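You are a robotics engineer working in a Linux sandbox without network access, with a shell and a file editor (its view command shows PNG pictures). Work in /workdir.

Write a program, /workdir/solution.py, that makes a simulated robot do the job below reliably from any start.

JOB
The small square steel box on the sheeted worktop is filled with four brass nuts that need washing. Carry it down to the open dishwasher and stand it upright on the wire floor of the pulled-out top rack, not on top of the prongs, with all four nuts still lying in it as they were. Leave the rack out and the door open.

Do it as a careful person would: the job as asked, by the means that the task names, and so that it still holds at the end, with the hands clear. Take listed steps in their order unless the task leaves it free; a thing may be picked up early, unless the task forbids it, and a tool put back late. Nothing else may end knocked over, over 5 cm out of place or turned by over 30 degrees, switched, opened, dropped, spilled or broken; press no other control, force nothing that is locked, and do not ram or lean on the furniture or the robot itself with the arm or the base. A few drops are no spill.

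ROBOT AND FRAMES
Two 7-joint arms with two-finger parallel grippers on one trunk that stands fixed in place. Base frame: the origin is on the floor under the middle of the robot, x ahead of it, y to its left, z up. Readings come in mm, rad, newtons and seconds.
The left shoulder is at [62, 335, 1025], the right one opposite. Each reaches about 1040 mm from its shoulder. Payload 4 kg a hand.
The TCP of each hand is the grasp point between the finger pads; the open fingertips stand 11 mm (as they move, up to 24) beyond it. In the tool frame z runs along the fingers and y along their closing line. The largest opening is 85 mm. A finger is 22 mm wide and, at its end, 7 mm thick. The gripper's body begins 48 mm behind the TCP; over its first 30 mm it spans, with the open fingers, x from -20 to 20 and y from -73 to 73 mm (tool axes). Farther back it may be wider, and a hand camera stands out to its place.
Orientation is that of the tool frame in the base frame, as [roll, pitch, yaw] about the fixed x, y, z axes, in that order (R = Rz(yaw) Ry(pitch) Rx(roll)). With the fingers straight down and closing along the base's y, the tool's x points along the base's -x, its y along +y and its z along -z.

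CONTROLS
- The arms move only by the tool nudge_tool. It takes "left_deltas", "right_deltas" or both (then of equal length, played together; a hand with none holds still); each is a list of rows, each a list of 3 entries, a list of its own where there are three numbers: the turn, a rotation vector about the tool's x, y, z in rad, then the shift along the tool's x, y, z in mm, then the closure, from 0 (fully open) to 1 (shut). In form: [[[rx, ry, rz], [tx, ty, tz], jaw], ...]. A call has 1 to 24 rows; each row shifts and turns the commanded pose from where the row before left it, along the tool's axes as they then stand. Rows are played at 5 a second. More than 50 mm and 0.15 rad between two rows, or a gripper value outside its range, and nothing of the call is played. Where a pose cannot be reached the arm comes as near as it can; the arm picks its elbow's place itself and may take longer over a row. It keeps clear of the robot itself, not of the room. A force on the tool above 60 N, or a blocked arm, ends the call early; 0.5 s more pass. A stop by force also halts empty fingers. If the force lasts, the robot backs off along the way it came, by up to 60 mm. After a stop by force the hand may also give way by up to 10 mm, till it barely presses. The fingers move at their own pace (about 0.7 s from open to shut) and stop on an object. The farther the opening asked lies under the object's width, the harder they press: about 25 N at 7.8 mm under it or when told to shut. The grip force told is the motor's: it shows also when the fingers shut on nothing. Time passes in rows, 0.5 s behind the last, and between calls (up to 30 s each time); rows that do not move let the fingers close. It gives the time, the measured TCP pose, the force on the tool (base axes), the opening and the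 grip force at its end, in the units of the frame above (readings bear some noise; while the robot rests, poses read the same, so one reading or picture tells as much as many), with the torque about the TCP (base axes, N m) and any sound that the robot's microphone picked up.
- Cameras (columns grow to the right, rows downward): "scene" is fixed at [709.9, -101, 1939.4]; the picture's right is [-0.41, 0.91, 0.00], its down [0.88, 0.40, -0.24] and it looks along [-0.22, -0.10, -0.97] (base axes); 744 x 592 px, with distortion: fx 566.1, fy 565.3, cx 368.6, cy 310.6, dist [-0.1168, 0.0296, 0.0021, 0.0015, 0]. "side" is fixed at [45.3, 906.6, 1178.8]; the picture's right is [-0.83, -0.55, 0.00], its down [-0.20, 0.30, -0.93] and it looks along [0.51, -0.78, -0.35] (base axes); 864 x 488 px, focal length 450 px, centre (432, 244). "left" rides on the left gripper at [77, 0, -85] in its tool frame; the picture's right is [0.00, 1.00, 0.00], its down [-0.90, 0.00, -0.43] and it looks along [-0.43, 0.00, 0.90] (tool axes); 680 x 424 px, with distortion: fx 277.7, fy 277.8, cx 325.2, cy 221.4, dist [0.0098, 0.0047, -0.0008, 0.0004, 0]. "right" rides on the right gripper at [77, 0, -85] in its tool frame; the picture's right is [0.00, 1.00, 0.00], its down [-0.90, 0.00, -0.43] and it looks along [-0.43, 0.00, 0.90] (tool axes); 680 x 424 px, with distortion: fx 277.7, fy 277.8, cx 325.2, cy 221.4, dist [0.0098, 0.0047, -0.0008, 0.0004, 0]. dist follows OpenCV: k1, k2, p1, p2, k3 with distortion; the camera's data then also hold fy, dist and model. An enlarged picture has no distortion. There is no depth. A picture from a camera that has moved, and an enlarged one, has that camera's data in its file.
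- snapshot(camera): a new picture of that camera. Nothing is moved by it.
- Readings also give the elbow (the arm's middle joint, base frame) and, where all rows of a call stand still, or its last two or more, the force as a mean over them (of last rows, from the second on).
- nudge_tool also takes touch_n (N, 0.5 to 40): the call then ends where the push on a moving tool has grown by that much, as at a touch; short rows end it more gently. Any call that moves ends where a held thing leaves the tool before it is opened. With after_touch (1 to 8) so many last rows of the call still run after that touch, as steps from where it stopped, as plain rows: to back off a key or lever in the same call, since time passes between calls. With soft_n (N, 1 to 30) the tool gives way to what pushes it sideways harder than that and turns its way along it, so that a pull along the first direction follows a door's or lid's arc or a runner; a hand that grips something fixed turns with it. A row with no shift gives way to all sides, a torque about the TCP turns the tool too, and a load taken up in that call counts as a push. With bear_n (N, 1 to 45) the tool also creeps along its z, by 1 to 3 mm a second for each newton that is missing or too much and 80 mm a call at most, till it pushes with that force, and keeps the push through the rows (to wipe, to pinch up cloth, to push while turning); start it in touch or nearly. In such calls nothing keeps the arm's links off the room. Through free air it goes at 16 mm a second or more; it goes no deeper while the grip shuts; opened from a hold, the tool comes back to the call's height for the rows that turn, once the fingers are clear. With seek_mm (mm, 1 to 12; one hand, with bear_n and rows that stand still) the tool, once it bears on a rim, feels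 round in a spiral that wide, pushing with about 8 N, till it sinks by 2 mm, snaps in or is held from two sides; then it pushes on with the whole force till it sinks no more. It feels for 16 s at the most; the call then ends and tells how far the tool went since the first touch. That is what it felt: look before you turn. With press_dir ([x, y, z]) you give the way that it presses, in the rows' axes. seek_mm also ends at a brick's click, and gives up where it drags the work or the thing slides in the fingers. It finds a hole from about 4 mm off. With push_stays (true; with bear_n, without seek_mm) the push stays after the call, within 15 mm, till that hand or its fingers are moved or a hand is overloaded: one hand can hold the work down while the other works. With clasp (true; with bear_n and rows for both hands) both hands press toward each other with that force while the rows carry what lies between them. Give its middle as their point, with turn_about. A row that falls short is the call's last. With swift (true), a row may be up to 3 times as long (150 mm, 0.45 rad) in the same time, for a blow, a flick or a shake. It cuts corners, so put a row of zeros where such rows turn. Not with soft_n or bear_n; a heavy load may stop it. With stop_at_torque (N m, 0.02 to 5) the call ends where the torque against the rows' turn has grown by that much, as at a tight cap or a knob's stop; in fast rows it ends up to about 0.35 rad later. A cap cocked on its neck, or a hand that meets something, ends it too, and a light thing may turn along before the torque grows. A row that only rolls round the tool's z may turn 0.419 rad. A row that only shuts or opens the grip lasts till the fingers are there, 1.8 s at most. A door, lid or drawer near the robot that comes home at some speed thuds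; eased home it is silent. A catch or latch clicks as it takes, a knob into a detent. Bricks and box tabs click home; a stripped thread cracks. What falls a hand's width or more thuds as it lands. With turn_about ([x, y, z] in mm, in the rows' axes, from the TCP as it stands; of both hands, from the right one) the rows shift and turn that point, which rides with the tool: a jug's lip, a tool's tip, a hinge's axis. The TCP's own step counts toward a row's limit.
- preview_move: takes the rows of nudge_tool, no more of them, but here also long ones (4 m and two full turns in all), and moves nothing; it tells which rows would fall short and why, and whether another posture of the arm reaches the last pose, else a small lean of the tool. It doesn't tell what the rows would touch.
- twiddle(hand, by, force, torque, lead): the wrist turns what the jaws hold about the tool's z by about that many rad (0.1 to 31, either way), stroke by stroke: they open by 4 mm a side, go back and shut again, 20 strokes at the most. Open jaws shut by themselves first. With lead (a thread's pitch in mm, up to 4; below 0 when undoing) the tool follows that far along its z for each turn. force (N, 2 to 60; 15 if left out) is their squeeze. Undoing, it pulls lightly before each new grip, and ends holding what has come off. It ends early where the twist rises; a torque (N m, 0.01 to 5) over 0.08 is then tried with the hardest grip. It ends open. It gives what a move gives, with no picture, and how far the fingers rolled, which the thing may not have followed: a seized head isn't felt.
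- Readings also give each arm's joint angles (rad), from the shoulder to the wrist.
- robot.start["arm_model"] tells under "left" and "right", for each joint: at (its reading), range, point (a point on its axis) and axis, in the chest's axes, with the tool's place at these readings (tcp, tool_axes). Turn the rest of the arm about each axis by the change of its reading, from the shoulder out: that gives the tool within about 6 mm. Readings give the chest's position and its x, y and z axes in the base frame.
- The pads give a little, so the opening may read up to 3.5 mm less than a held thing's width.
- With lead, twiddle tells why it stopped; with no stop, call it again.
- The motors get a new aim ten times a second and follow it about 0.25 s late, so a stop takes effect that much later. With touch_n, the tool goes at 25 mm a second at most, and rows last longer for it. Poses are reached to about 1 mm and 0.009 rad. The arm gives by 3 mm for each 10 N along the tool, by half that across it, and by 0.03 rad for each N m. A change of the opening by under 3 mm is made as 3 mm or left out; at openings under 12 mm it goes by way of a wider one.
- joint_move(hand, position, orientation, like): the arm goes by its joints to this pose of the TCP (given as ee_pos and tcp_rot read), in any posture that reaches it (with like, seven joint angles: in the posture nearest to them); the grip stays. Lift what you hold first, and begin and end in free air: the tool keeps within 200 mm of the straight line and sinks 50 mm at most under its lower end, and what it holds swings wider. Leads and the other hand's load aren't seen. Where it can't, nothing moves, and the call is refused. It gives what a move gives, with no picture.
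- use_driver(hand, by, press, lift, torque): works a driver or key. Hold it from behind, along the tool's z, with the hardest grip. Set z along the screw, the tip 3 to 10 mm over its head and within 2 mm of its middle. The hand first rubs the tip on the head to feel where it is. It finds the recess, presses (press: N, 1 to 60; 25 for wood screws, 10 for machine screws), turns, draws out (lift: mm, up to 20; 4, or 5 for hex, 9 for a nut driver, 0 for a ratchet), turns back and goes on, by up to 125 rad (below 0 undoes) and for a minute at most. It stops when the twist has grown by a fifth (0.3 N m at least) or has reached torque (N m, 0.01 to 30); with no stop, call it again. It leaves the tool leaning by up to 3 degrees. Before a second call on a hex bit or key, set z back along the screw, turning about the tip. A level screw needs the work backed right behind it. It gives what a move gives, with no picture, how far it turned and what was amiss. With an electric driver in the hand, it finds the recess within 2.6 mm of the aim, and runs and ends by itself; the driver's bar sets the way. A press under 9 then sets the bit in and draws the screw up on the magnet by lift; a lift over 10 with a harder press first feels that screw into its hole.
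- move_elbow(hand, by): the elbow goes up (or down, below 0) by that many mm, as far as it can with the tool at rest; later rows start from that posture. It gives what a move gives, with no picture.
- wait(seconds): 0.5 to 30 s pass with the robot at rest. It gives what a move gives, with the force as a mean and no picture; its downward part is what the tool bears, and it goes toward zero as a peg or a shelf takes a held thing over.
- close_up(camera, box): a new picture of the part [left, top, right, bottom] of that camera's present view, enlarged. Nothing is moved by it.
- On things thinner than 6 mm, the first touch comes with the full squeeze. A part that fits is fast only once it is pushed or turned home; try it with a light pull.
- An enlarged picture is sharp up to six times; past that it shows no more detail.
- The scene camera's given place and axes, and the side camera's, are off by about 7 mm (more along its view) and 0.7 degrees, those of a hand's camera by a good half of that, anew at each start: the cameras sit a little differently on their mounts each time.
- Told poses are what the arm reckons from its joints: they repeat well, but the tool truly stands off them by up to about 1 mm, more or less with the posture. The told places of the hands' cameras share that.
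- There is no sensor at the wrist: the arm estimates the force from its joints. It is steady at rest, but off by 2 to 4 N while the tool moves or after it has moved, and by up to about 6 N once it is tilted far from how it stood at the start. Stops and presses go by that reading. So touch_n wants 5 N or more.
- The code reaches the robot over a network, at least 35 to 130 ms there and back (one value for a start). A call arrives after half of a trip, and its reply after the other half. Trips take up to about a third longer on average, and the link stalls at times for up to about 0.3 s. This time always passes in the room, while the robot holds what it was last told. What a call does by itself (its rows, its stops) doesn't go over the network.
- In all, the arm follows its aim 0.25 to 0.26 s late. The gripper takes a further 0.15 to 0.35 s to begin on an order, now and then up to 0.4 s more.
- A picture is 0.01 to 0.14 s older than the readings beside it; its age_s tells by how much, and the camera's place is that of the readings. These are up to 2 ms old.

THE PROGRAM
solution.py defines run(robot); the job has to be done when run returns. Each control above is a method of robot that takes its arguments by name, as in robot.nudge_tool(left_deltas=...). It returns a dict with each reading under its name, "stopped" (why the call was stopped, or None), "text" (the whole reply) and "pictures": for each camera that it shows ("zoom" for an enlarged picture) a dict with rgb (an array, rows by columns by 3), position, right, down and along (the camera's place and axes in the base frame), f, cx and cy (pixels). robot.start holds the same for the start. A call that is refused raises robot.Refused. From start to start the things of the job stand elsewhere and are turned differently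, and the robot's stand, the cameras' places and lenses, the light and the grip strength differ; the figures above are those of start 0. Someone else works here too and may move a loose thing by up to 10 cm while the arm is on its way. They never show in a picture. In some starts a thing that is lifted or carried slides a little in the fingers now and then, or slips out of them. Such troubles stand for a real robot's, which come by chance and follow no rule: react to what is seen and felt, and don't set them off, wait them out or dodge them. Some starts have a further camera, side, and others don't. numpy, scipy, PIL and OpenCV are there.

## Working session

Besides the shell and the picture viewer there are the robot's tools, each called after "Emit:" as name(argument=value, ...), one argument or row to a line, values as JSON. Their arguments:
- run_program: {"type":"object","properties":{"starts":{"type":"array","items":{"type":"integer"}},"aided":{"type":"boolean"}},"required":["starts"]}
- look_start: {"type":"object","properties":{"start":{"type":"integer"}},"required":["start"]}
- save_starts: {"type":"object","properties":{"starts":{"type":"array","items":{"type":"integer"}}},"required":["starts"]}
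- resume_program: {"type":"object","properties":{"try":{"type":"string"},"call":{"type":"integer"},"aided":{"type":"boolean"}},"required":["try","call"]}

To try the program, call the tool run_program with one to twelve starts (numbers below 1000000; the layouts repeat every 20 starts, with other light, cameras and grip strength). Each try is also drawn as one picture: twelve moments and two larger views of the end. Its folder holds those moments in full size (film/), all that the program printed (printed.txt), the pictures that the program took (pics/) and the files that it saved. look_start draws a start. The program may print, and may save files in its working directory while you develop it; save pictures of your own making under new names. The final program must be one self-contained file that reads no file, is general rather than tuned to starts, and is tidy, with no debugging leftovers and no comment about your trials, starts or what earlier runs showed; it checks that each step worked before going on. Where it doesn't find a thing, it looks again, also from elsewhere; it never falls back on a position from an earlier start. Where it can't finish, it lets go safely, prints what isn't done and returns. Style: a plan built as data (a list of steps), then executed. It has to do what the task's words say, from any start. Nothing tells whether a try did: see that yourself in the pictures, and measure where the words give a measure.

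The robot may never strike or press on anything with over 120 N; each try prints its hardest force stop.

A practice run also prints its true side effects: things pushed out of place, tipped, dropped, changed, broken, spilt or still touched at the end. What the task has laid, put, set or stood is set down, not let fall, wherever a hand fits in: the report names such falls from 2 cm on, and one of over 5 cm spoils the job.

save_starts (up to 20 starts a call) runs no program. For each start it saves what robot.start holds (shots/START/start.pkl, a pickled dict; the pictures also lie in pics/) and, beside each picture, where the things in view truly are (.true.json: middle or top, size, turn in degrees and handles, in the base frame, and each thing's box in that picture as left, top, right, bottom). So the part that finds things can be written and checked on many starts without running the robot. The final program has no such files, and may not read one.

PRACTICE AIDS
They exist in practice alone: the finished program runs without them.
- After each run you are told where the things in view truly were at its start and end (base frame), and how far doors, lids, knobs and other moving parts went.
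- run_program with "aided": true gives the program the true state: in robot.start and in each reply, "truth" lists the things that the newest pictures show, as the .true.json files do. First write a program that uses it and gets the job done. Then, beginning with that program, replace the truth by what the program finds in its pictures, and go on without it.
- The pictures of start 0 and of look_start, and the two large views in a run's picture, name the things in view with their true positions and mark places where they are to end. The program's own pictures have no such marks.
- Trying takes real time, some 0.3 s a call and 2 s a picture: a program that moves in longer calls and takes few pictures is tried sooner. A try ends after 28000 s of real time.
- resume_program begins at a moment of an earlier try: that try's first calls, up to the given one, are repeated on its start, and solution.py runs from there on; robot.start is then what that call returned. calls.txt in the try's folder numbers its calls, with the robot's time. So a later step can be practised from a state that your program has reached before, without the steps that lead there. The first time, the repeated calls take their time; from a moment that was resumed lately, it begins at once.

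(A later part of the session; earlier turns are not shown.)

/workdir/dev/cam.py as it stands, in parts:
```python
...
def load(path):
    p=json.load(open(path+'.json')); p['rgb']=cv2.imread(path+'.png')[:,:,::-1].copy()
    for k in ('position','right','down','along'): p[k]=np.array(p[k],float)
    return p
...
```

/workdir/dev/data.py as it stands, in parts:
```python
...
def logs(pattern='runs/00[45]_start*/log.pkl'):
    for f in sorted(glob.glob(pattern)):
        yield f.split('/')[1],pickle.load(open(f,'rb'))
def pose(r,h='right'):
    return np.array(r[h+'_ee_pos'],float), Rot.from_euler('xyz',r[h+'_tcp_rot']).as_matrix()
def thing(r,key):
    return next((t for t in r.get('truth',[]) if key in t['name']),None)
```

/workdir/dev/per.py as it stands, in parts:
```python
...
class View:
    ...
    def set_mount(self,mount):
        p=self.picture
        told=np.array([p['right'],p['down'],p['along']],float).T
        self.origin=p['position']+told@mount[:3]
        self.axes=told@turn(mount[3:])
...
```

View /workdir/pics/a.png

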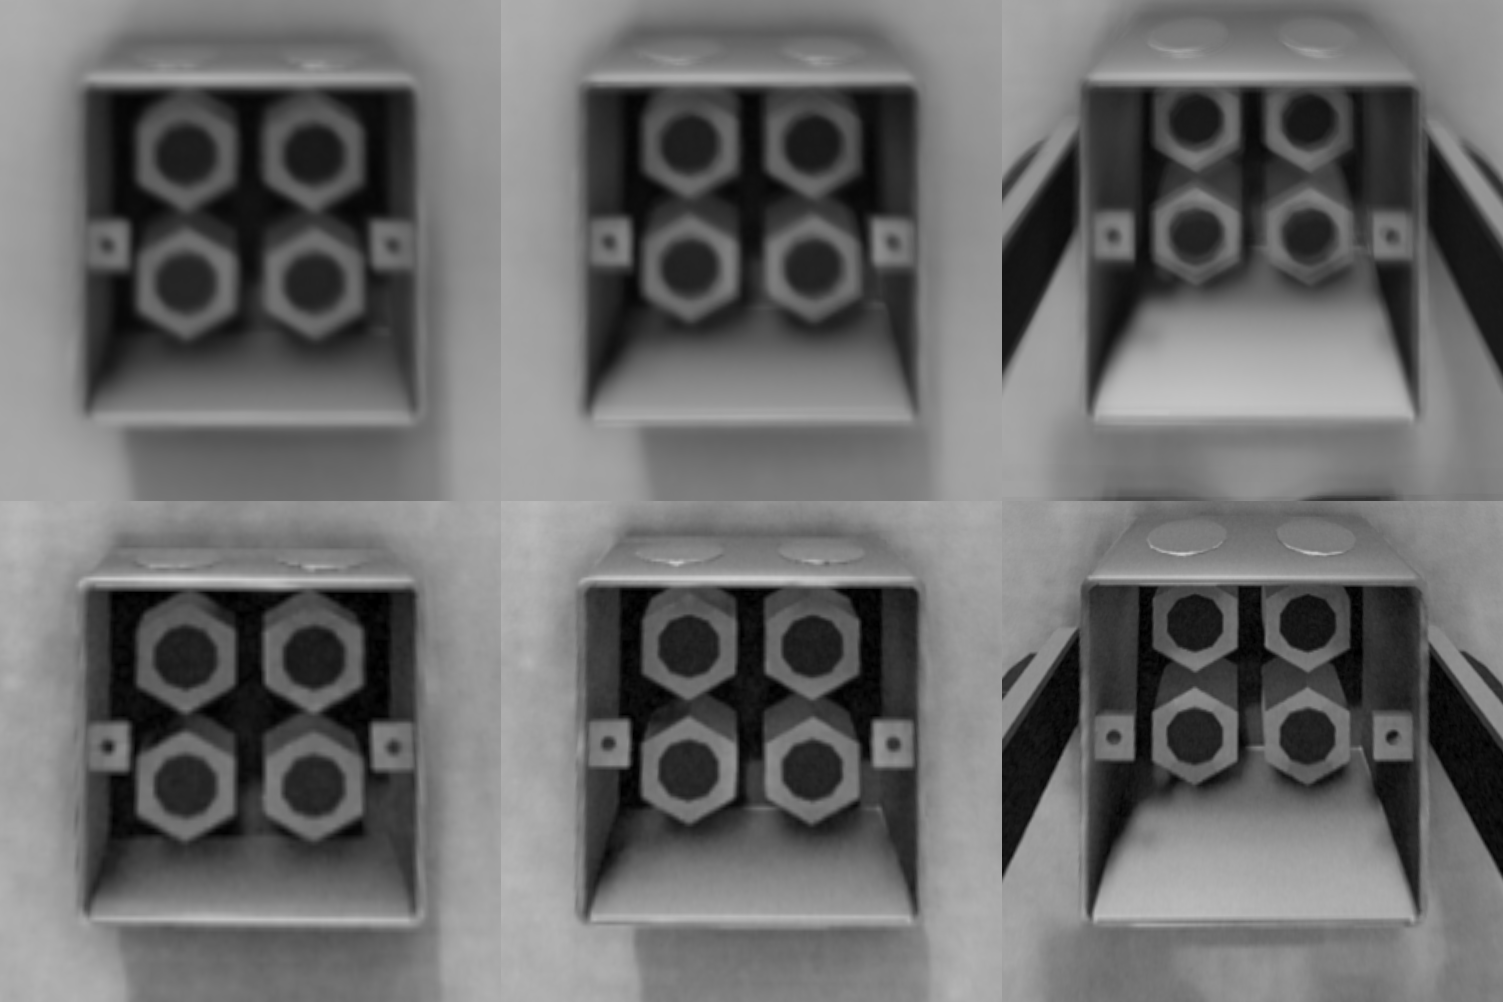

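View /workdir/pics/b.png

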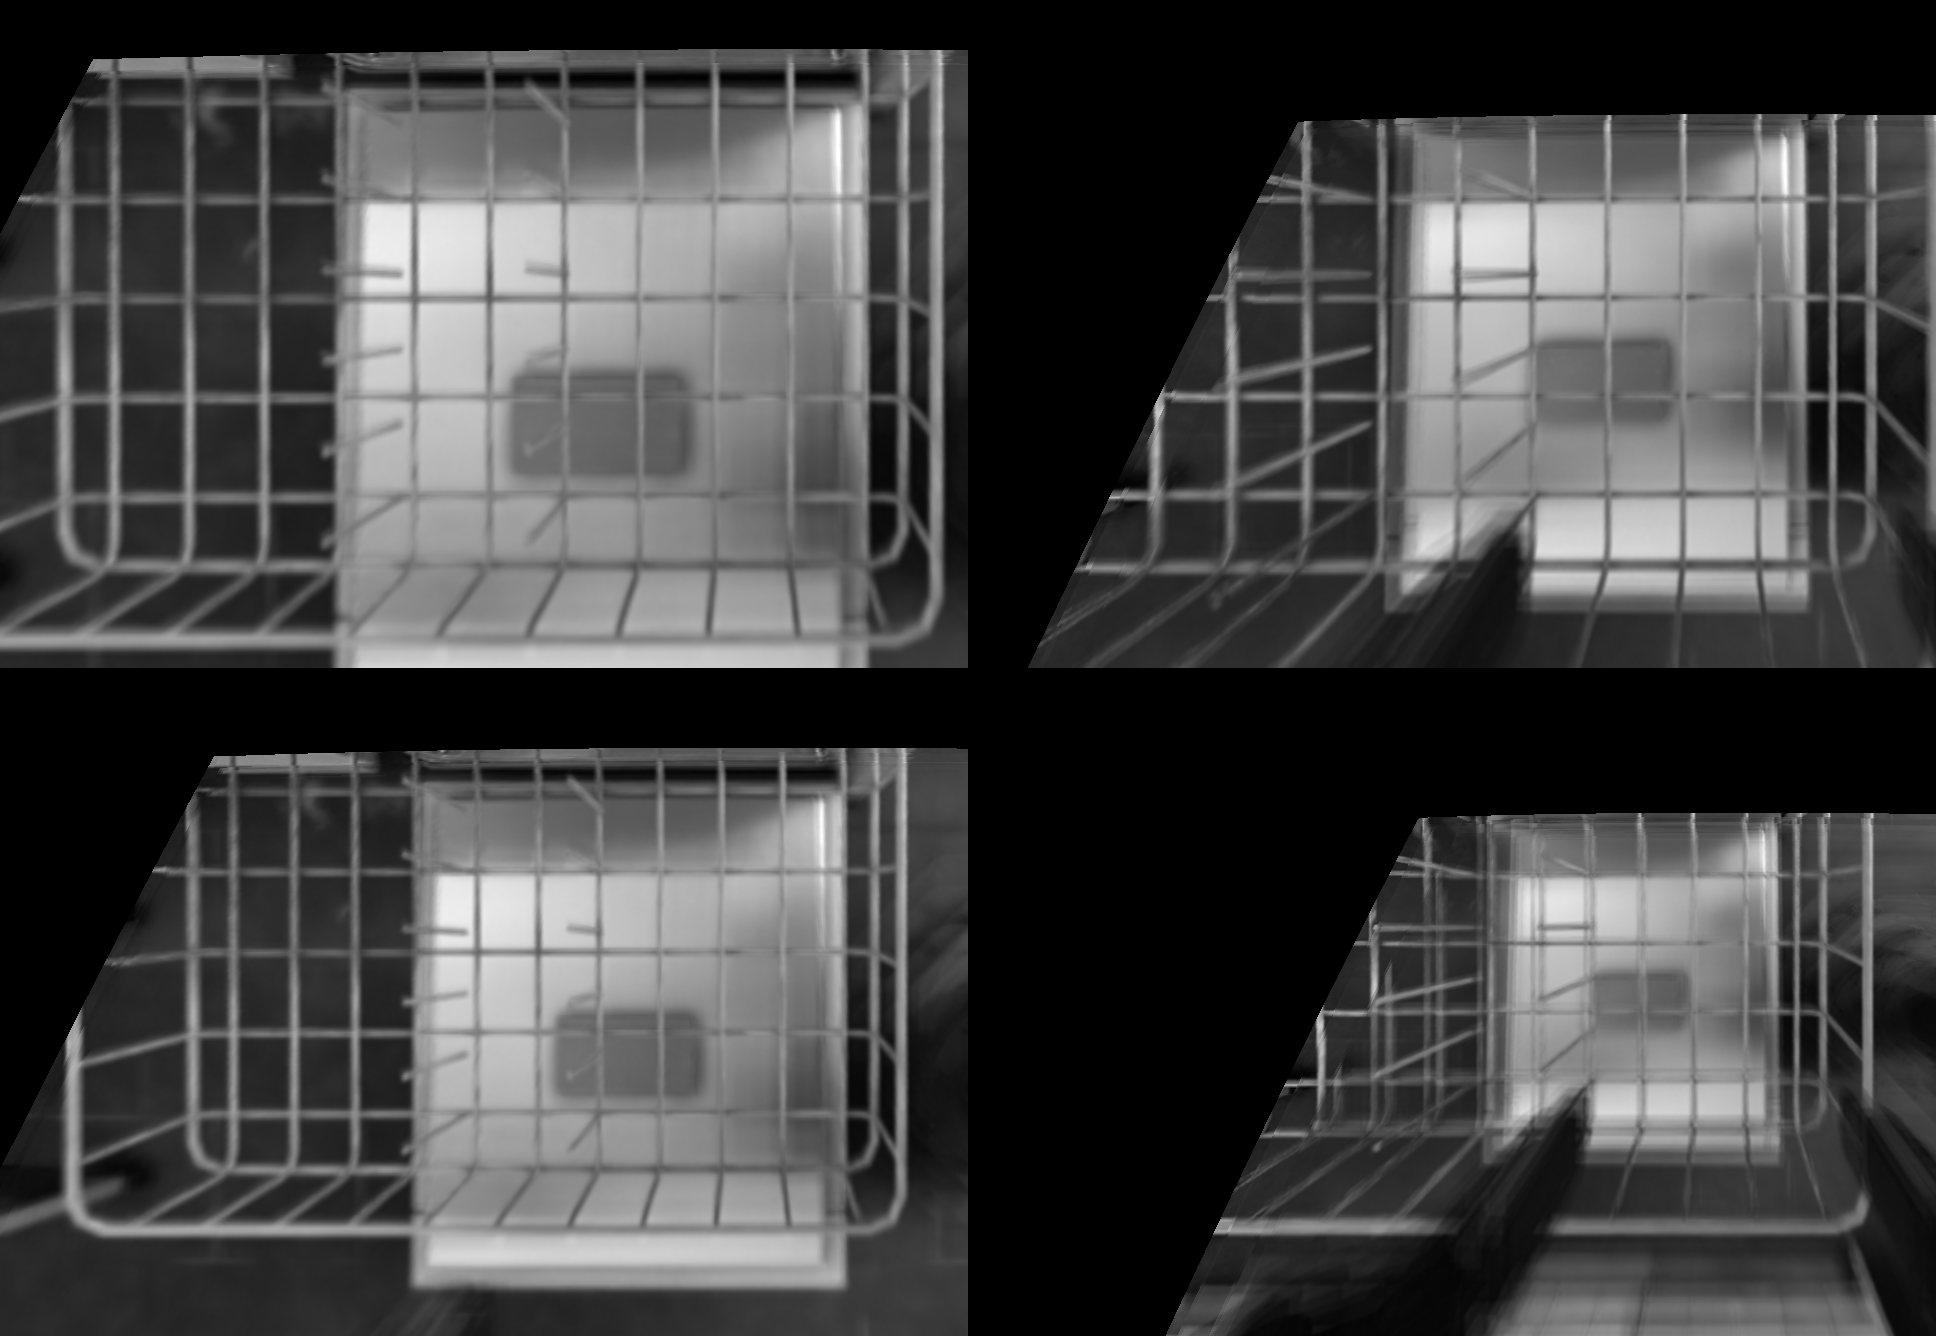

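```bash
cd /workdir; cat > dev/p1.py <<'E'
import itertools
from dataclasses import dataclass

import cv2
import numpy as np
from scipy.ndimage import map_coordinates
from scipy.optimize import least_squares
from scipy.spatial.transform import Rotation

X, Y, Z = np.eye(3)

# The box (mm). Its frame lies in its middle, with the two lugs along x.
BOX_WIDTH = 70.0
BOX_HALF_HEIGHT = 17.5
RIM_INSIDE = 32.8
LUG_END, LUG_HALF_WIDTH, LUG_HEIGHT = 24.6, 5.0, 15.0
NUT_TOP = 0.5
NUTS = 4
WORKTOP_HEIGHT = 912.0

# The rack (mm). Its frame lies in the middle of its floor, with y the way it is pulled out.
RACK_HEIGHT = 485.0
RACK_HALF_WIDTH, RACK_HALF_DEPTH, RACK_RIM = 251.3, 230.0, 73.0
LONG_WIRES = -229.0 + 45.06 * np.arange(11)
CROSS_WIRES = -168.0 + 59.25 * np.arange(7)
WIRE_AXIS = -2.0


# ---------------------------------------------------------------- geometry

def rotation(vector):
    return Rotation.from_rotvec(vector).as_matrix()


def rotation_vector(matrix):
    return Rotation.from_matrix(matrix).as_rotvec()


def heading(direction):
    return np.arctan2(direction[1], direction[0])


def span(half, step):
    """Evenly spaced values from -half to half, zero among them."""
    count = int(round(half / step))
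    return step * np.arange(-count, count + 1)


@dataclass
class Pose:
    place: np.ndarray
    axes: np.ndarray

    def __call__(self, points):
        return self.place + np.asarray(points, float) @ self.axes.T

    def __mul__(self, other):
        return Pose(self(other.place), self.axes @ other.axes)

    def inverse(self):
        return Pose(-self.axes.T @ self.place, self.axes.T)

    def shifted(self, by):
        return Pose(self.place + by, self.axes)

    def varied(self, change):
        """This pose shifted by change[:3] and turned by change[3:], along its own axes."""
        return self * Pose(change[:3], rotation(change[3:]))

    @property
    def tilt(self):
        return np.arccos(min(1.0, abs(self.axes[2, 2])))


def level(place, yaw):
    return Pose(np.asarray(place, float), rotation(yaw * Z))


# ---------------------------------------------------------------- pictures

def sample(image, pixels):
    return map_coordinates(image, [pixels[..., 1], pixels[..., 0]], order=1, cval=np.nan)


class View:
    """A picture with its camera; mount corrects the camera's told pose."""

    def __init__(self, picture, mount=np.zeros(6)):
        self.picture = picture
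        self.told = Pose(np.array(picture["position"], float),
                         np.array([picture["right"], picture["down"], picture["along"]], float).T)
        self.camera = self.told.varied(mount)
        self.focal = np.array([picture["f"], picture.get("fy", picture["f"])])
        self.middle = np.array([picture["cx"], picture["cy"]])
        self.distortion = picture.get("dist", np.zeros(5))
        rgb = cv2.GaussianBlur(picture["rgb"].astype(np.float32), (0, 0), 0.6)
        red, green, blue = cv2.split(rgb)
        self.grey = rgb.mean(axis=2)
        self.steel = blue
        yellowness = (np.minimum(green, 1.05 * red) - blue) / (red + green + blue + 30)
        self.brass = np.clip((yellowness - 0.10) / 0.08, 0, 1)

    def project(self, points, camera=None):
        local = (camera or self.camera).inverse()(points)
        depth = np.maximum(local[..., 2], 1e-3)
        x, y = (np.clip(local[..., i] / depth, -1.5, 1.5) for i in (0, 1))
        k1, k2, p1, p2, k3 = self.distortion
        r2 = x * x + y * y
        gain = 1 + r2 * (k1 + r2 * (k2 + r2 * k3))
        bent = np.stack([x * gain + 2 * p1 * x * y + p2 * (r2 + 2 * x * x),
                         y * gain + 2 * p2 * x * y + p1 * (r2 + 2 * y * y)], axis=-1)
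        return bent * self.focal + self.middle

    def plane(self, frame, half, step):
        """The pixels of a square grid in a frame's x-y plane: columns along x, rows along y."""
        x, y = np.meshgrid(span(half, step), span(half, step))
        return self.project(frame(np.stack([x, y, 0 * x], axis=-1)))


class Outline:
    """Points along a thing's straight edges, each edge with the side on which it is brighter."""

    def __init__(self, edges):
        self.points = np.vstack([np.linspace(a, b, n) for a, b, _, n in edges])
        counts = [n for *_, n in edges]
        ways = np.array([np.subtract(b, a) for a, b, *_ in edges], float)
        self.along = np.repeat(ways / np.linalg.norm(ways, axis=1, keepdims=True), counts, axis=0)
        self.bright = np.repeat(np.array([side for _, _, side, _ in edges], float), counts, axis=0)

    def best_of(self, view, image, places, axes, gap):
        """The pose, out of all these places with all these axes, that shows most contrast."""
        shade = np.log(image + 12)
        best = (-np.inf, None)
        for turned in axes:
            dark, light = (
                sample(shade, view.project(places[:, None] + (self.points + side * self.bright) @ turned.T))
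                for side in (-gap, gap))
            scores = np.clip(np.nan_to_num(light - dark), -0.2, 0.5).mean(axis=1)
            if scores.max() > best[0]:
                best = (scores.max(), Pose(places[scores.argmax()], turned))
        return best[1]

    def fit(self, image, to_pixels, change, spread):
        """Adjusts change till to_pixels(change, points) lies on the picture's edges.

        Gives the change and the share of the outline that was found there.
        """
        for reach in (5.0, 3.0, 2.0):
            pixels = to_pixels(change, self.points)
            way = to_pixels(change, self.points + self.along) - pixels
            normal = way[:, ::-1] * [-1, 1] / (np.linalg.norm(way, axis=1, keepdims=True) + 1e-9)
            normal *= np.sign(((to_pixels(change, self.points + self.bright) - pixels) * normal).sum(axis=1))[:, None]
            offsets = span(reach, 0.25)
            dark, light = (sample(image, pixels[:, None] + (offsets + side)[:, None] * normal[:, None])
                           for side in (-1, 1))
            rise = np.nan_to_num(light - dark)
            peak = np.arange(len(pixels)), (rise * (1 - 0.5 * (offsets / reach) ** 2)).argmax(axis=1)
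            weight = np.clip(np.nan_to_num(rise / (0.5 * (dark + light) + 12))[peak] / 0.2, 0, 1)
            found = pixels + offsets[peak[1], None] * normal

            def misses(trial):
                return ((to_pixels(trial, self.points) - found) * normal).sum(axis=1)

            change = least_squares(lambda trial: np.r_[weight * misses(trial), trial / spread], change,
                                   loss="soft_l1", f_scale=0.7, x_scale=spread).x
        return change, np.mean((np.abs(misses(change)) < 1.3) & (weight > 0.4))


def box_outline():
    edges = []
    for out, along in ((X, Y), (-X, Y), (Y, X), (-Y, X)):
        middle = RIM_INSIDE * out + BOX_HALF_HEIGHT * Z
        edges += [(middle + 8 * side * along, middle + 29 * side * along, out, 8) for side in (1, -1)]
    for out in (X, -X):
        end = LUG_END * out + LUG_HEIGHT * Z
        edges.append((end - 3 * Y, end + 3 * Y, out, 4))
        edges += [(end + LUG_HALF_WIDTH * side + 1.5 * out, end + LUG_HALF_WIDTH * side + 6 * out, -side, 4)
                  for side in (Y, -Y)]
    return Outline(edges)


def pad_outline():
    """The edges of the open finger pads, dark rubber on a light backing, in the tool frame."""
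    face, rubber, back, half, tip, heel = 42.5, 43.9, 49.2, 11.0, 11.0, -26.5
    edges = []
    for s in (1, -1):
        edges += [([4 - half, s * face, tip], [half - 3, s * face, tip], Z, 8),
                  ([-half, s * face, tip - 5], [-half, s * face, heel + 8], -X, 12),
                  ([half, s * rubber, tip - 3], [half, s * rubber, heel + 2], s * Y, 12),
                  ([half, s * back, tip - 16], [half, s * back, heel + 2], -s * Y, 8),
                  ([half, s * (rubber + 1), heel], [half, s * (back - 1), heel], Z, 5)]
    return Outline(edges)


BOX_OUTLINE = box_outline()
PAD_OUTLINE = pad_outline()


def measure_mount(picture, tool):
    """How far the hand camera sits off its told pose, from where it sees the open fingers."""
    view = View(picture)
    shifts = np.array(list(itertools.product(span(12, 1.5), span(12, 1.5), span(15, 1.5))))
    seen = PAD_OUTLINE.best_of(view, view.grey, tool.place - shifts @ view.told.axes.T, [tool.axes], 1.3)
    guess = np.r_[(tool.place - seen.place) @ view.told.axes, 0, 0, 0]
    return PAD_OUTLINE.fit(view.grey, lambda mount, points: view.project(tool(points), view.told.varied(mount)),
                           guess, np.r_[5, 5, 5, 0.005, 0.005, 0.005])


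def ring_mean(image, inner, outer, step):
    radius = np.hypot(*np.meshgrid(span(outer, step), span(outer, step)))
    ring = ((radius >= inner) & (radius <= outer)).astype(np.float32)
    return cv2.filter2D(image, -1, ring / ring.sum(), borderType=cv2.BORDER_CONSTANT)


def spot_box(view, around, half):
    """The likeliest place of the box at the height of around: a lone patch of brass in the dark."""
    step = 2.5
    pixels = view.plane(level(around, 0), half, step)
    brass = np.nan_to_num(sample(view.brass, pixels))
    dark = np.nan_to_num(np.clip((60 - sample(view.steel, pixels)) / 30, 0, 1))
    inside = np.minimum(ring_mean(brass, 0, 30, step), 2 * ring_mean(dark * (1 - brass), 0, 30, step))
    scores = inside * ring_mean(dark, 0, 30, step) - 3 * ring_mean(brass, 50, 90, step)
    row, column = np.unravel_index(scores.argmax(), scores.shape)
    return around + [span(half, step)[column], span(half, step)[row], 0], scores.max()


def refine_box(view, guess, spread):
    change, share = BOX_OUTLINE.fit(view.steel, lambda trial, points: view.project(guess.varied(trial)(points)),
                                    np.zeros(6), spread)
    return guess.varied(change), share


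def fit_standing_box(view, near):
    """The pose of a box that stands within some 20 mm of near, and the share of it that fits."""
    yaws = [rotation(yaw * Z) for yaw in np.radians(np.arange(0, 180, 5))]
    places = near + np.array(list(itertools.product(span(21, 3), span(21, 3), (0, 8))))
    rough = BOX_OUTLINE.best_of(view, view.steel, places, yaws, 2.2)
    yaws = [rough.axes @ rotation(yaw * Z) for yaw in np.radians(np.r_[span(4, 2), 90 + span(4, 2)])]
    places = rough.place + np.array(list(itertools.product(span(4, 1), span(4, 1), span(9, 3))))
    return refine_box(view, BOX_OUTLINE.best_of(view, view.steel, places, yaws, 0.9), np.r_[5, 5, 5, 0.04, 0.04, 0.1])


def fit_held_box(view, tool, grip):
    """The pose of the box in the fingers, which may have slid or swung since it sat at grip."""
    box = tool * grip
    slides = np.array(list(itertools.product(span(8, 1), span(1, 1), np.arange(-6, 22, 1.0))))
    swings = [rotation(angle * tool.axes[:, 1]) @ box.axes for angle in np.radians(span(15, 3))]
    rough = BOX_OUTLINE.best_of(view, view.steel, box.place + slides @ tool.axes.T, swings, 0.7)
    return refine_box(view, rough, np.r_[3, 3, 3, 0.04, 0.04, 0.03])


def count_nuts(view, box):
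    """How many nuts lie flat in the box: brass rings round a dark hole."""
    step = 1.0
    brass = np.nan_to_num(sample(view.brass, view.plane(box.shifted(NUT_TOP * box.axes[:, 2]), 40, step)))
    scores = ring_mean(brass, 7.5, 10, step) - ring_mean(brass, 0, 4, step)
    peaks = []
    for _ in range(NUTS + 1):
        row, column = np.unravel_index(scores.argmax(), scores.shape)
        peaks.append(scores[row, column])
        cv2.circle(scores, (int(column), int(row)), int(17 / step), 0, -1)
    return np.round(peaks, 2)
E
cat > dev/t_spot.py <<'E'
import sys,time; sys.path.insert(0,'dev')
from p1 import *; from data import *
np.set_printoptions(suppress=True,precision=2,linewidth=200)
S=[(f'shot{s}',pickle.load(open(f'shots/{s}/start.pkl','rb')),np.array(__import__('json').load(open(f'shots/{s}/pics/000_scene.true.json'))['things'][0]['centre'])) for s in range(20)]
for n,L in logs():
    for tag,r in L:
        if tag in ('start','ready','scene2','left_park','lost2') : S.append((n+tag,r,np.array(thing(r,'steel')['centre'])))
for n,r,b in S:
    o=[]
    for c,p in r['pictures'].items():
        t=time.time(); q,sc=spot_box(View(p),np.array([500,-100,930.]),600)
        e=np.linalg.norm(q-b); o.append(f"{c} {sc:.2f} {e:4.0f}{'*' if e>40 else ' '}")
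    print(n.ljust(22),' | '.join(o))
print(time.time()-t)
E
python3 dev/t_spot.py
```

```text
shot0                  scene 0.51    6  | right 0.00  361* | left 0.30  776* | side 0.36  876*
shot1                  scene 0.63   14  | right 0.17   11  | left 0.18  708* | side 0.17  628*
shot2                  scene 0.49    9  | right 0.53    7  | left 0.31   11  | side 0.27  466*
shot3                  scene 0.58   11  | right 0.00  569* | left 0.30  703* | side 0.10  824*
shot4                  scene 0.61   10  | right 0.21    9  | left 0.29   18  | side 0.22  699*
shot5                  scene 0.48   15  | right 0.48    4  | left 0.32   24  | side 0.12  727*
shot6                  scene 0.47   10  | right 0.29    9  | left 0.22   40  | side 0.14  391*
shot7                  scene 0.56   23  | right 0.17   12  | left 0.34   20  | side 0.23  610*
shot8                  scene 0.38  738* | right 0.26    2  | left 0.22  732* | side 0.26  896*
shot9                  scene 0.56   22  | right 0.13   24  | left 0.22  703* | side 0.17  332*
shot10                 scene 0.45   10  | right 0.56    2  | left 0.16  676* | side 0.15  741*
shot11                 scene 0.56   24  | right 0.38    6  | left 0.21   11  | side 0.33  624*
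shot12                 scene 0.45   13  | right 0.28   10  | left 0.26  701* | side 0.33  617*
shot13                 scene 0.62   17  | right 0.55   18  | left 0.34   23  | side 0.13  432*
shot14                 scene 0.56    5  | right 0.40   11  | left 0.27  751* | side 0.24  736*
shot15                 scene 0.61    7  | right 0.08    6  | left 0.24  723* | side 0.12  676*
shot16                 scene 0.49   17  | right 0.61    7  | left 0.28  694* | side 0.13  314*
shot17                 scene 0.33   21  | right 0.11    3  | left 0.20  703* | side 0.23  716*
shot18                 scene 0.49   12  | right 0.18   12  | left 0.26  691* | side 0.30  717*
shot19                 scene 0.61   14  | right 0.00  380* | left 0.27  736* | side 0.36  398*
004_start0start        scene 0.51    6  | right 0.00  361* | left 0.30  776* | side 0.36  876*
004_start0left_park    left 0.11 1008*
004_start0scene2       scene 0.52    6 
004_start10start       scene 0.45   10  | right 0.56    2  | left 0.16  676* | side 0.15  741*
004_start10left_park   left 0.10  833*
004_start10scene2      scene 0.45   10 
004_start19start       scene 0.61   14  | right 0.00  380* | left 0.27  736* | side 0.36  398*
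004_start19left_park   left 0.14  966*
004_start19scene2      scene 0.62   14 
004_start3start        scene 0.58   11  | right 0.00  569* | left 0.30  703* | side 0.10  824*
004_start3left_park    left 0.03  927*
004_start3scene2       scene 0.58   11 
005_start21start       scene 0.44    8  | right 0.28   11  | left 0.23  717* | side 0.20  486*
005_start21left_park   left 0.05  947*
005_start21ready       right 0.35  583*
005_start21scene2      scene 0.44    5 
005_start22start       scene 0.53    7  | right 0.26  571* | left 0.21  752* | side 0.02  570*
005_start22left_park   left 0.09  931*
005_start22ready       right 0.28  495*
005_start22scene2      scene 0.54    7 
005_start24start       scene 0.48   24  | right 0.29  597* | left 0.30   16  | side 0.41  877*
005_start24left_park   left 0.15  942*
005_start24ready       right 0.38  576*
005_start24scene2      scene 0.48   24 
005_start25start       scene 0.62    4  | right 0.00  281* | left 0.30   21  | side 0.10  296*
005_start25left_park   left 0.10  903*
005_start25ready       right 0.29  543*
005_start25scene2      scene 0.60    6 
005_start26start       scene 0.53   13  | right 0.54   17  | left 0.20   28  | side 0.38  432*
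005_start26left_park   left 0.21  950*
005_start26ready       right 0.31  505*
005_start26scene2      scene 0.54   13 
005_start27start       scene 0.52   19  | right 0.55    3  | left 0.27  666* | side 0.24  692*
005_start27left_park   left 0.18  905*
005_start27ready       right 0.21  575*
005_start27scene2      scene 0.53   19 
005_start27lost2       right 0.43    6 
005_start27lost2       right 0.50    7 
005_start28start       scene 0.59   13  | right 0.51   15  | left 0.28  733* | side 0.20  129*
005_start28left_park   left 0.18  923*
005_start28ready       right 0.30  483*
005_start28scene2      scene 0.59   13 
005_start29start       scene 0.58   30  | right 0.19   20  | left 0.36   13  | side 0.15  734*
005_start29left_park   left 0.04  923*
005_start29ready       right 0.17  396*
005_start29scene2      scene 0.57   30 
0.08931899070739746
```

```bash
cd /workdir && ls -la . dev runs && cat dev/p1.py
```

```text
.:
total 40
drwxr-xr-x  7 agent agent 4096 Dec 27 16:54 .
drwxr-xr-x 22 root  root  4096 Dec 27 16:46 ..
drwxr-xr-x  2 agent agent 4096 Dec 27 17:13 dev
drwxr-xr-x  2 agent agent 4096 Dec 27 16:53 pics
drwxr-xr-x 19 agent agent 4096 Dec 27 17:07 runs
drwxr-xr-x 22 agent agent 4096 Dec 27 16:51 shots
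-rw-r--r--  1 agent agent 4524 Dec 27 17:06 solution.py
drwxr-xr-x  3 agent agent 4096 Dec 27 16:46 start0
-rw-r--r--  1 agent agent 1440 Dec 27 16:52 summ.py

dev:
total 64
drwxr-xr-x 2 agent agent  4096 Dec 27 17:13 .
drwxr-xr-x 7 agent agent  4096 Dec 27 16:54 ..
-rw-r--r-- 1 agent agent  4083 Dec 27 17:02 aided1.py
-rw-r--r-- 1 agent agent  4524 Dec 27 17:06 aided2.py
-rw-r--r-- 1 agent agent   814 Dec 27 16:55 cam.py
-rw-r--r-- 1 agent agent   435 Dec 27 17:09 data.py
-rw-r--r-- 1 agent agent  2396 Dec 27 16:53 explore1.py
-rw-r--r-- 1 agent agent  1224 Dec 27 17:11 mounts.pkl
-rw-r--r-- 1 agent agent 11514 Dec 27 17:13 p1.py
-rw-r--r-- 1 agent agent  3737 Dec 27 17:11 per.py
-rw-r--r-- 1 agent agent  1630 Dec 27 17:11 t_avg.py
-rw-r--r-- 1 agent agent   605 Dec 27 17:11 t_cal.py
-rw-r--r-- 1 agent agent   773 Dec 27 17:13 t_spot.py

runs:
total 76
drwxr-xr-x 19 agent agent 4096 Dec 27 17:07 .
drwxr-xr-x  7 agent agent 4096 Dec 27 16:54 ..
drwxr-xr-x  4 agent agent 4096 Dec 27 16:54 002_start0
drwxr-xr-x  4 agent agent 4096 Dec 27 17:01 003_start0
drwxr-xr-x  4 agent agent 4096 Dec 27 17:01 003_start10
drwxr-xr-x  4 agent agent 4096 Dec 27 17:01 003_start19
drwxr-xr-x  4 agent agent 4096 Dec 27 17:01 003_start3
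drwxr-xr-x  4 agent agent 4096 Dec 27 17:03 004_start0
drwxr-xr-x  4 agent agent 4096 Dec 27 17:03 004_start10
drwxr-xr-x  4 agent agent 4096 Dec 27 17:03 004_start19
drwxr-xr-x  4 agent agent 4096 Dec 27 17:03 004_start3
drwxr-xr-x  4 agent agent 4096 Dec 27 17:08 005_start21
drwxr-xr-x  4 agent agent 4096 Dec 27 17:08 005_start22
drwxr-xr-x  4 agent agent 4096 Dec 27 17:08 005_start24
drwxr-xr-x  4 agent agent 4096 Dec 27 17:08 005_start25
drwxr-xr-x  4 agent agent 4096 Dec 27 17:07 005_start26
drwxr-xr-x  4 agent agent 4096 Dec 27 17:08 005_start27
drwxr-xr-x  4 agent agent 4096 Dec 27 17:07 005_start28
drwxr-xr-x  4 agent agent 4096 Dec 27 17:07 005_start29
import itertools
from dataclasses import dataclass

import cv2
import numpy as np
from scipy.ndimage import map_coordinates
from scipy.optimize import least_squares
from scipy.spatial.transform import Rotation

X, Y, Z = np.eye(3)

# The box (mm). Its frame lies in its middle, with the two lugs along x.
BOX_WIDTH = 70.0
BOX_HALF_HEIGHT = 17.5
RIM_INSIDE = 32.8
LUG_END, LUG_HALF_WIDTH, LUG_HEIGHT = 24.6, 5.0, 15.0
NUT_TOP = 0.5
NUTS = 4
WORKTOP_HEIGHT = 912.0

# The rack (mm). Its frame lies in the middle of its floor, with y the way it is pulled out.
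RACK_HEIGHT = 485.0
RACK_HALF_WIDTH, RACK_HALF_DEPTH, RACK_RIM = 251.3, 230.0, 73.0
LONG_WIRES = -229.0 + 45.06 * np.arange(11)
CROSS_WIRES = -168.0 + 59.25 * np.arange(7)
WIRE_AXIS = -2.0


# ---------------------------------------------------------------- geometry

def rotation(vector):
    return Rotation.from_rotvec(vector).as_matrix()


def rotation_vector(matrix):
    return Rotation.from_matrix(matrix).as_rotvec()


def heading(direction):
    return np.arctan2(direction[1], direction[0])


def span(half, step):
    """Evenly spaced values from -half to half, zero among them."""
    count = int(round(half / step))
    return step * np.arange(-count, count + 1)


@dataclass
class Pose:
    place: np.ndarray
    axes: np.ndarray

    def __call__(self, points):
        return self.place + np.asarray(points, float) @ self.axes.T

    def __mul__(self, other):
        return Pose(self(other.place), self.axes @ other.axes)

    def inverse(self):
        return Pose(-self.axes.T @ self.place, self.axes.T)

    def shifted(self, by):
        return Pose(self.place + by, self.axes)

    def varied(self, change):
        """This pose shifted by change[:3] and turned by change[3:], along its own axes."""
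        return self * Pose(change[:3], rotation(change[3:]))

    @property
    def tilt(self):
        return np.arccos(min(1.0, abs(self.axes[2, 2])))


def level(place, yaw):
    return Pose(np.asarray(place, float), rotation(yaw * Z))


# ---------------------------------------------------------------- pictures

def sample(image, pixels):
    return map_coordinates(image, [pixels[..., 1], pixels[..., 0]], order=1, cval=np.nan)


class View:
    """A picture with its camera; mount corrects the camera's told pose."""

    def __init__(self, picture, mount=np.zeros(6)):
        self.picture = picture
        self.told = Pose(np.array(picture["position"], float),
                         np.array([picture["right"], picture["down"], picture["along"]], float).T)
        self.camera = self.told.varied(mount)
        self.focal = np.array([picture["f"], picture.get("fy", picture["f"])])
        self.middle = np.array([picture["cx"], picture["cy"]])
        self.distortion = picture.get("dist", np.zeros(5))
        rgb = cv2.GaussianBlur(picture["rgb"].astype(np.float32), (0, 0), 0.6)
        red, green, blue = cv2.split(rgb)
        self.grey = rgb.mean(axis=2)
        self.steel = blue
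        yellowness = (np.minimum(green, 1.05 * red) - blue) / (red + green + blue + 30)
        self.brass = np.clip((yellowness - 0.10) / 0.08, 0, 1)

    def project(self, points, camera=None):
        local = (camera or self.camera).inverse()(points)
        depth = np.maximum(local[..., 2], 1e-3)
        x, y = (np.clip(local[..., i] / depth, -1.5, 1.5) for i in (0, 1))
        k1, k2, p1, p2, k3 = self.distortion
        r2 = x * x + y * y
        gain = 1 + r2 * (k1 + r2 * (k2 + r2 * k3))
        bent = np.stack([x * gain + 2 * p1 * x * y + p2 * (r2 + 2 * x * x),
                         y * gain + 2 * p2 * x * y + p1 * (r2 + 2 * y * y)], axis=-1)
        return bent * self.focal + self.middle

    def plane(self, frame, half, step):
        """The pixels of a square grid in a frame's x-y plane: columns along x, rows along y."""
        x, y = np.meshgrid(span(half, step), span(half, step))
        return self.project(frame(np.stack([x, y, 0 * x], axis=-1)))


class Outline:
    """Points along a thing's straight edges, each edge with the side on which it is brighter."""

    def __init__(self, edges):
        self.points = np.vstack([np.linspace(a, b, n) for a, b, _, n in edges])
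        counts = [n for *_, n in edges]
        ways = np.array([np.subtract(b, a) for a, b, *_ in edges], float)
        self.along = np.repeat(ways / np.linalg.norm(ways, axis=1, keepdims=True), counts, axis=0)
        self.bright = np.repeat(np.array([side for _, _, side, _ in edges], float), counts, axis=0)

    def best_of(self, view, image, places, axes, gap):
        """The pose, out of all these places with all these axes, that shows most contrast."""
        shade = np.log(image + 12)
        best = (-np.inf, None)
        for turned in axes:
            dark, light = (
                sample(shade, view.project(places[:, None] + (self.points + side * self.bright) @ turned.T))
                for side in (-gap, gap))
            scores = np.clip(np.nan_to_num(light - dark), -0.2, 0.5).mean(axis=1)
            if scores.max() > best[0]:
                best = (scores.max(), Pose(places[scores.argmax()], turned))
        return best[1]

    def fit(self, image, to_pixels, change, spread):
        """Adjusts change till to_pixels(change, points) lies on the picture's edges.

        Gives the change and the share of the outline that was found there.
        """
        for reach in (5.0, 3.0, 2.0):
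            pixels = to_pixels(change, self.points)
            way = to_pixels(change, self.points + self.along) - pixels
            normal = way[:, ::-1] * [-1, 1] / (np.linalg.norm(way, axis=1, keepdims=True) + 1e-9)
            normal *= np.sign(((to_pixels(change, self.points + self.bright) - pixels) * normal).sum(axis=1))[:, None]
            offsets = span(reach, 0.25)
            dark, light = (sample(image, pixels[:, None] + (offsets + side)[:, None] * normal[:, None])
                           for side in (-1, 1))
            rise = np.nan_to_num(light - dark)
            peak = np.arange(len(pixels)), (rise * (1 - 0.5 * (offsets / reach) ** 2)).argmax(axis=1)
            weight = np.clip(np.nan_to_num(rise / (0.5 * (dark + light) + 12))[peak] / 0.2, 0, 1)
            found = pixels + offsets[peak[1], None] * normal

            def misses(trial):
                return ((to_pixels(trial, self.points) - found) * normal).sum(axis=1)

            change = least_squares(lambda trial: np.r_[weight * misses(trial), trial / spread], change,
                                   loss="soft_l1", f_scale=0.7, x_scale=spread).x
        return change, np.mean((np.abs(misses(change)) < 1.3) & (weight > 0.4))


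def box_outline():
    edges = []
    for out, along in ((X, Y), (-X, Y), (Y, X), (-Y, X)):
        middle = RIM_INSIDE * out + BOX_HALF_HEIGHT * Z
        edges += [(middle + 8 * side * along, middle + 29 * side * along, out, 8) for side in (1, -1)]
    for out in (X, -X):
        end = LUG_END * out + LUG_HEIGHT * Z
        edges.append((end - 3 * Y, end + 3 * Y, out, 4))
        edges += [(end + LUG_HALF_WIDTH * side + 1.5 * out, end + LUG_HALF_WIDTH * side + 6 * out, -side, 4)
                  for side in (Y, -Y)]
    return Outline(edges)


def pad_outline():
    """The edges of the open finger pads, dark rubber on a light backing, in the tool frame."""
    face, rubber, back, half, tip, heel = 42.5, 43.9, 49.2, 11.0, 11.0, -26.5
    edges = []
    for s in (1, -1):
        edges += [([4 - half, s * face, tip], [half - 3, s * face, tip], Z, 8),
                  ([-half, s * face, tip - 5], [-half, s * face, heel + 8], -X, 12),
                  ([half, s * rubber, tip - 3], [half, s * rubber, heel + 2], s * Y, 12),
                  ([half, s * back, tip - 16], [half, s * back, heel + 2], -s * Y, 8),
                  ([half, s * (rubber + 1), heel], [half, s * (back - 1), heel], Z, 5)]
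    return Outline(edges)


BOX_OUTLINE = box_outline()
PAD_OUTLINE = pad_outline()


def measure_mount(picture, tool):
    """How far the hand camera sits off its told pose, from where it sees the open fingers."""
    view = View(picture)
    shifts = np.array(list(itertools.product(span(12, 1.5), span(12, 1.5), span(15, 1.5))))
    seen = PAD_OUTLINE.best_of(view, view.grey, tool.place - shifts @ view.told.axes.T, [tool.axes], 1.3)
    guess = np.r_[(tool.place - seen.place) @ view.told.axes, 0, 0, 0]
    return PAD_OUTLINE.fit(view.grey, lambda mount, points: view.project(tool(points), view.told.varied(mount)),
                           guess, np.r_[5, 5, 5, 0.005, 0.005, 0.005])


def ring_mean(image, inner, outer, step):
    radius = np.hypot(*np.meshgrid(span(outer, step), span(outer, step)))
    ring = ((radius >= inner) & (radius <= outer)).astype(np.float32)
    return cv2.filter2D(image, -1, ring / ring.sum(), borderType=cv2.BORDER_CONSTANT)


def spot_box(view, around, half):
    """The likeliest place of the box at the height of around: a lone patch of brass in the dark."""
    step = 2.5
    pixels = view.plane(level(around, 0), half, step)
    brass = np.nan_to_num(sample(view.brass, pixels))
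    dark = np.nan_to_num(np.clip((60 - sample(view.steel, pixels)) / 30, 0, 1))
    inside = np.minimum(ring_mean(brass, 0, 30, step), 2 * ring_mean(dark * (1 - brass), 0, 30, step))
    scores = inside * ring_mean(dark, 0, 30, step) - 3 * ring_mean(brass, 50, 90, step)
    row, column = np.unravel_index(scores.argmax(), scores.shape)
    return around + [span(half, step)[column], span(half, step)[row], 0], scores.max()


def refine_box(view, guess, spread):
    change, share = BOX_OUTLINE.fit(view.steel, lambda trial, points: view.project(guess.varied(trial)(points)),
                                    np.zeros(6), spread)
    return guess.varied(change), share


def fit_standing_box(view, near):
    """The pose of a box that stands within some 20 mm of near, and the share of it that fits."""
    yaws = [rotation(yaw * Z) for yaw in np.radians(np.arange(0, 180, 5))]
    places = near + np.array(list(itertools.product(span(21, 3), span(21, 3), (0, 8))))
    rough = BOX_OUTLINE.best_of(view, view.steel, places, yaws, 2.2)
    yaws = [rough.axes @ rotation(yaw * Z) for yaw in np.radians(np.r_[span(4, 2), 90 + span(4, 2)])]
    places = rough.place + np.array(list(itertools.product(span(4, 1), span(4, 1), span(9, 3))))
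    return refine_box(view, BOX_OUTLINE.best_of(view, view.steel, places, yaws, 0.9), np.r_[5, 5, 5, 0.04, 0.04, 0.1])


def fit_held_box(view, tool, grip):
    """The pose of the box in the fingers, which may have slid or swung since it sat at grip."""
    box = tool * grip
    slides = np.array(list(itertools.product(span(8, 1), span(1, 1), np.arange(-6, 22, 1.0))))
    swings = [rotation(angle * tool.axes[:, 1]) @ box.axes for angle in np.radians(span(15, 3))]
    rough = BOX_OUTLINE.best_of(view, view.steel, box.place + slides @ tool.axes.T, swings, 0.7)
    return refine_box(view, rough, np.r_[3, 3, 3, 0.04, 0.04, 0.03])


def count_nuts(view, box):
    """How many nuts lie flat in the box: brass rings round a dark hole."""
    step = 1.0
    brass = np.nan_to_num(sample(view.brass, view.plane(box.shifted(NUT_TOP * box.axes[:, 2]), 40, step)))
    scores = ring_mean(brass, 7.5, 10, step) - ring_mean(brass, 0, 4, step)
    peaks = []
    for _ in range(NUTS + 1):
        row, column = np.unravel_index(scores.argmax(), scores.shape)
        peaks.append(scores[row, column])
        cv2.circle(scores, (int(column), int(row)), int(17 / step), 0, -1)
    return np.round(peaks, 2)
```

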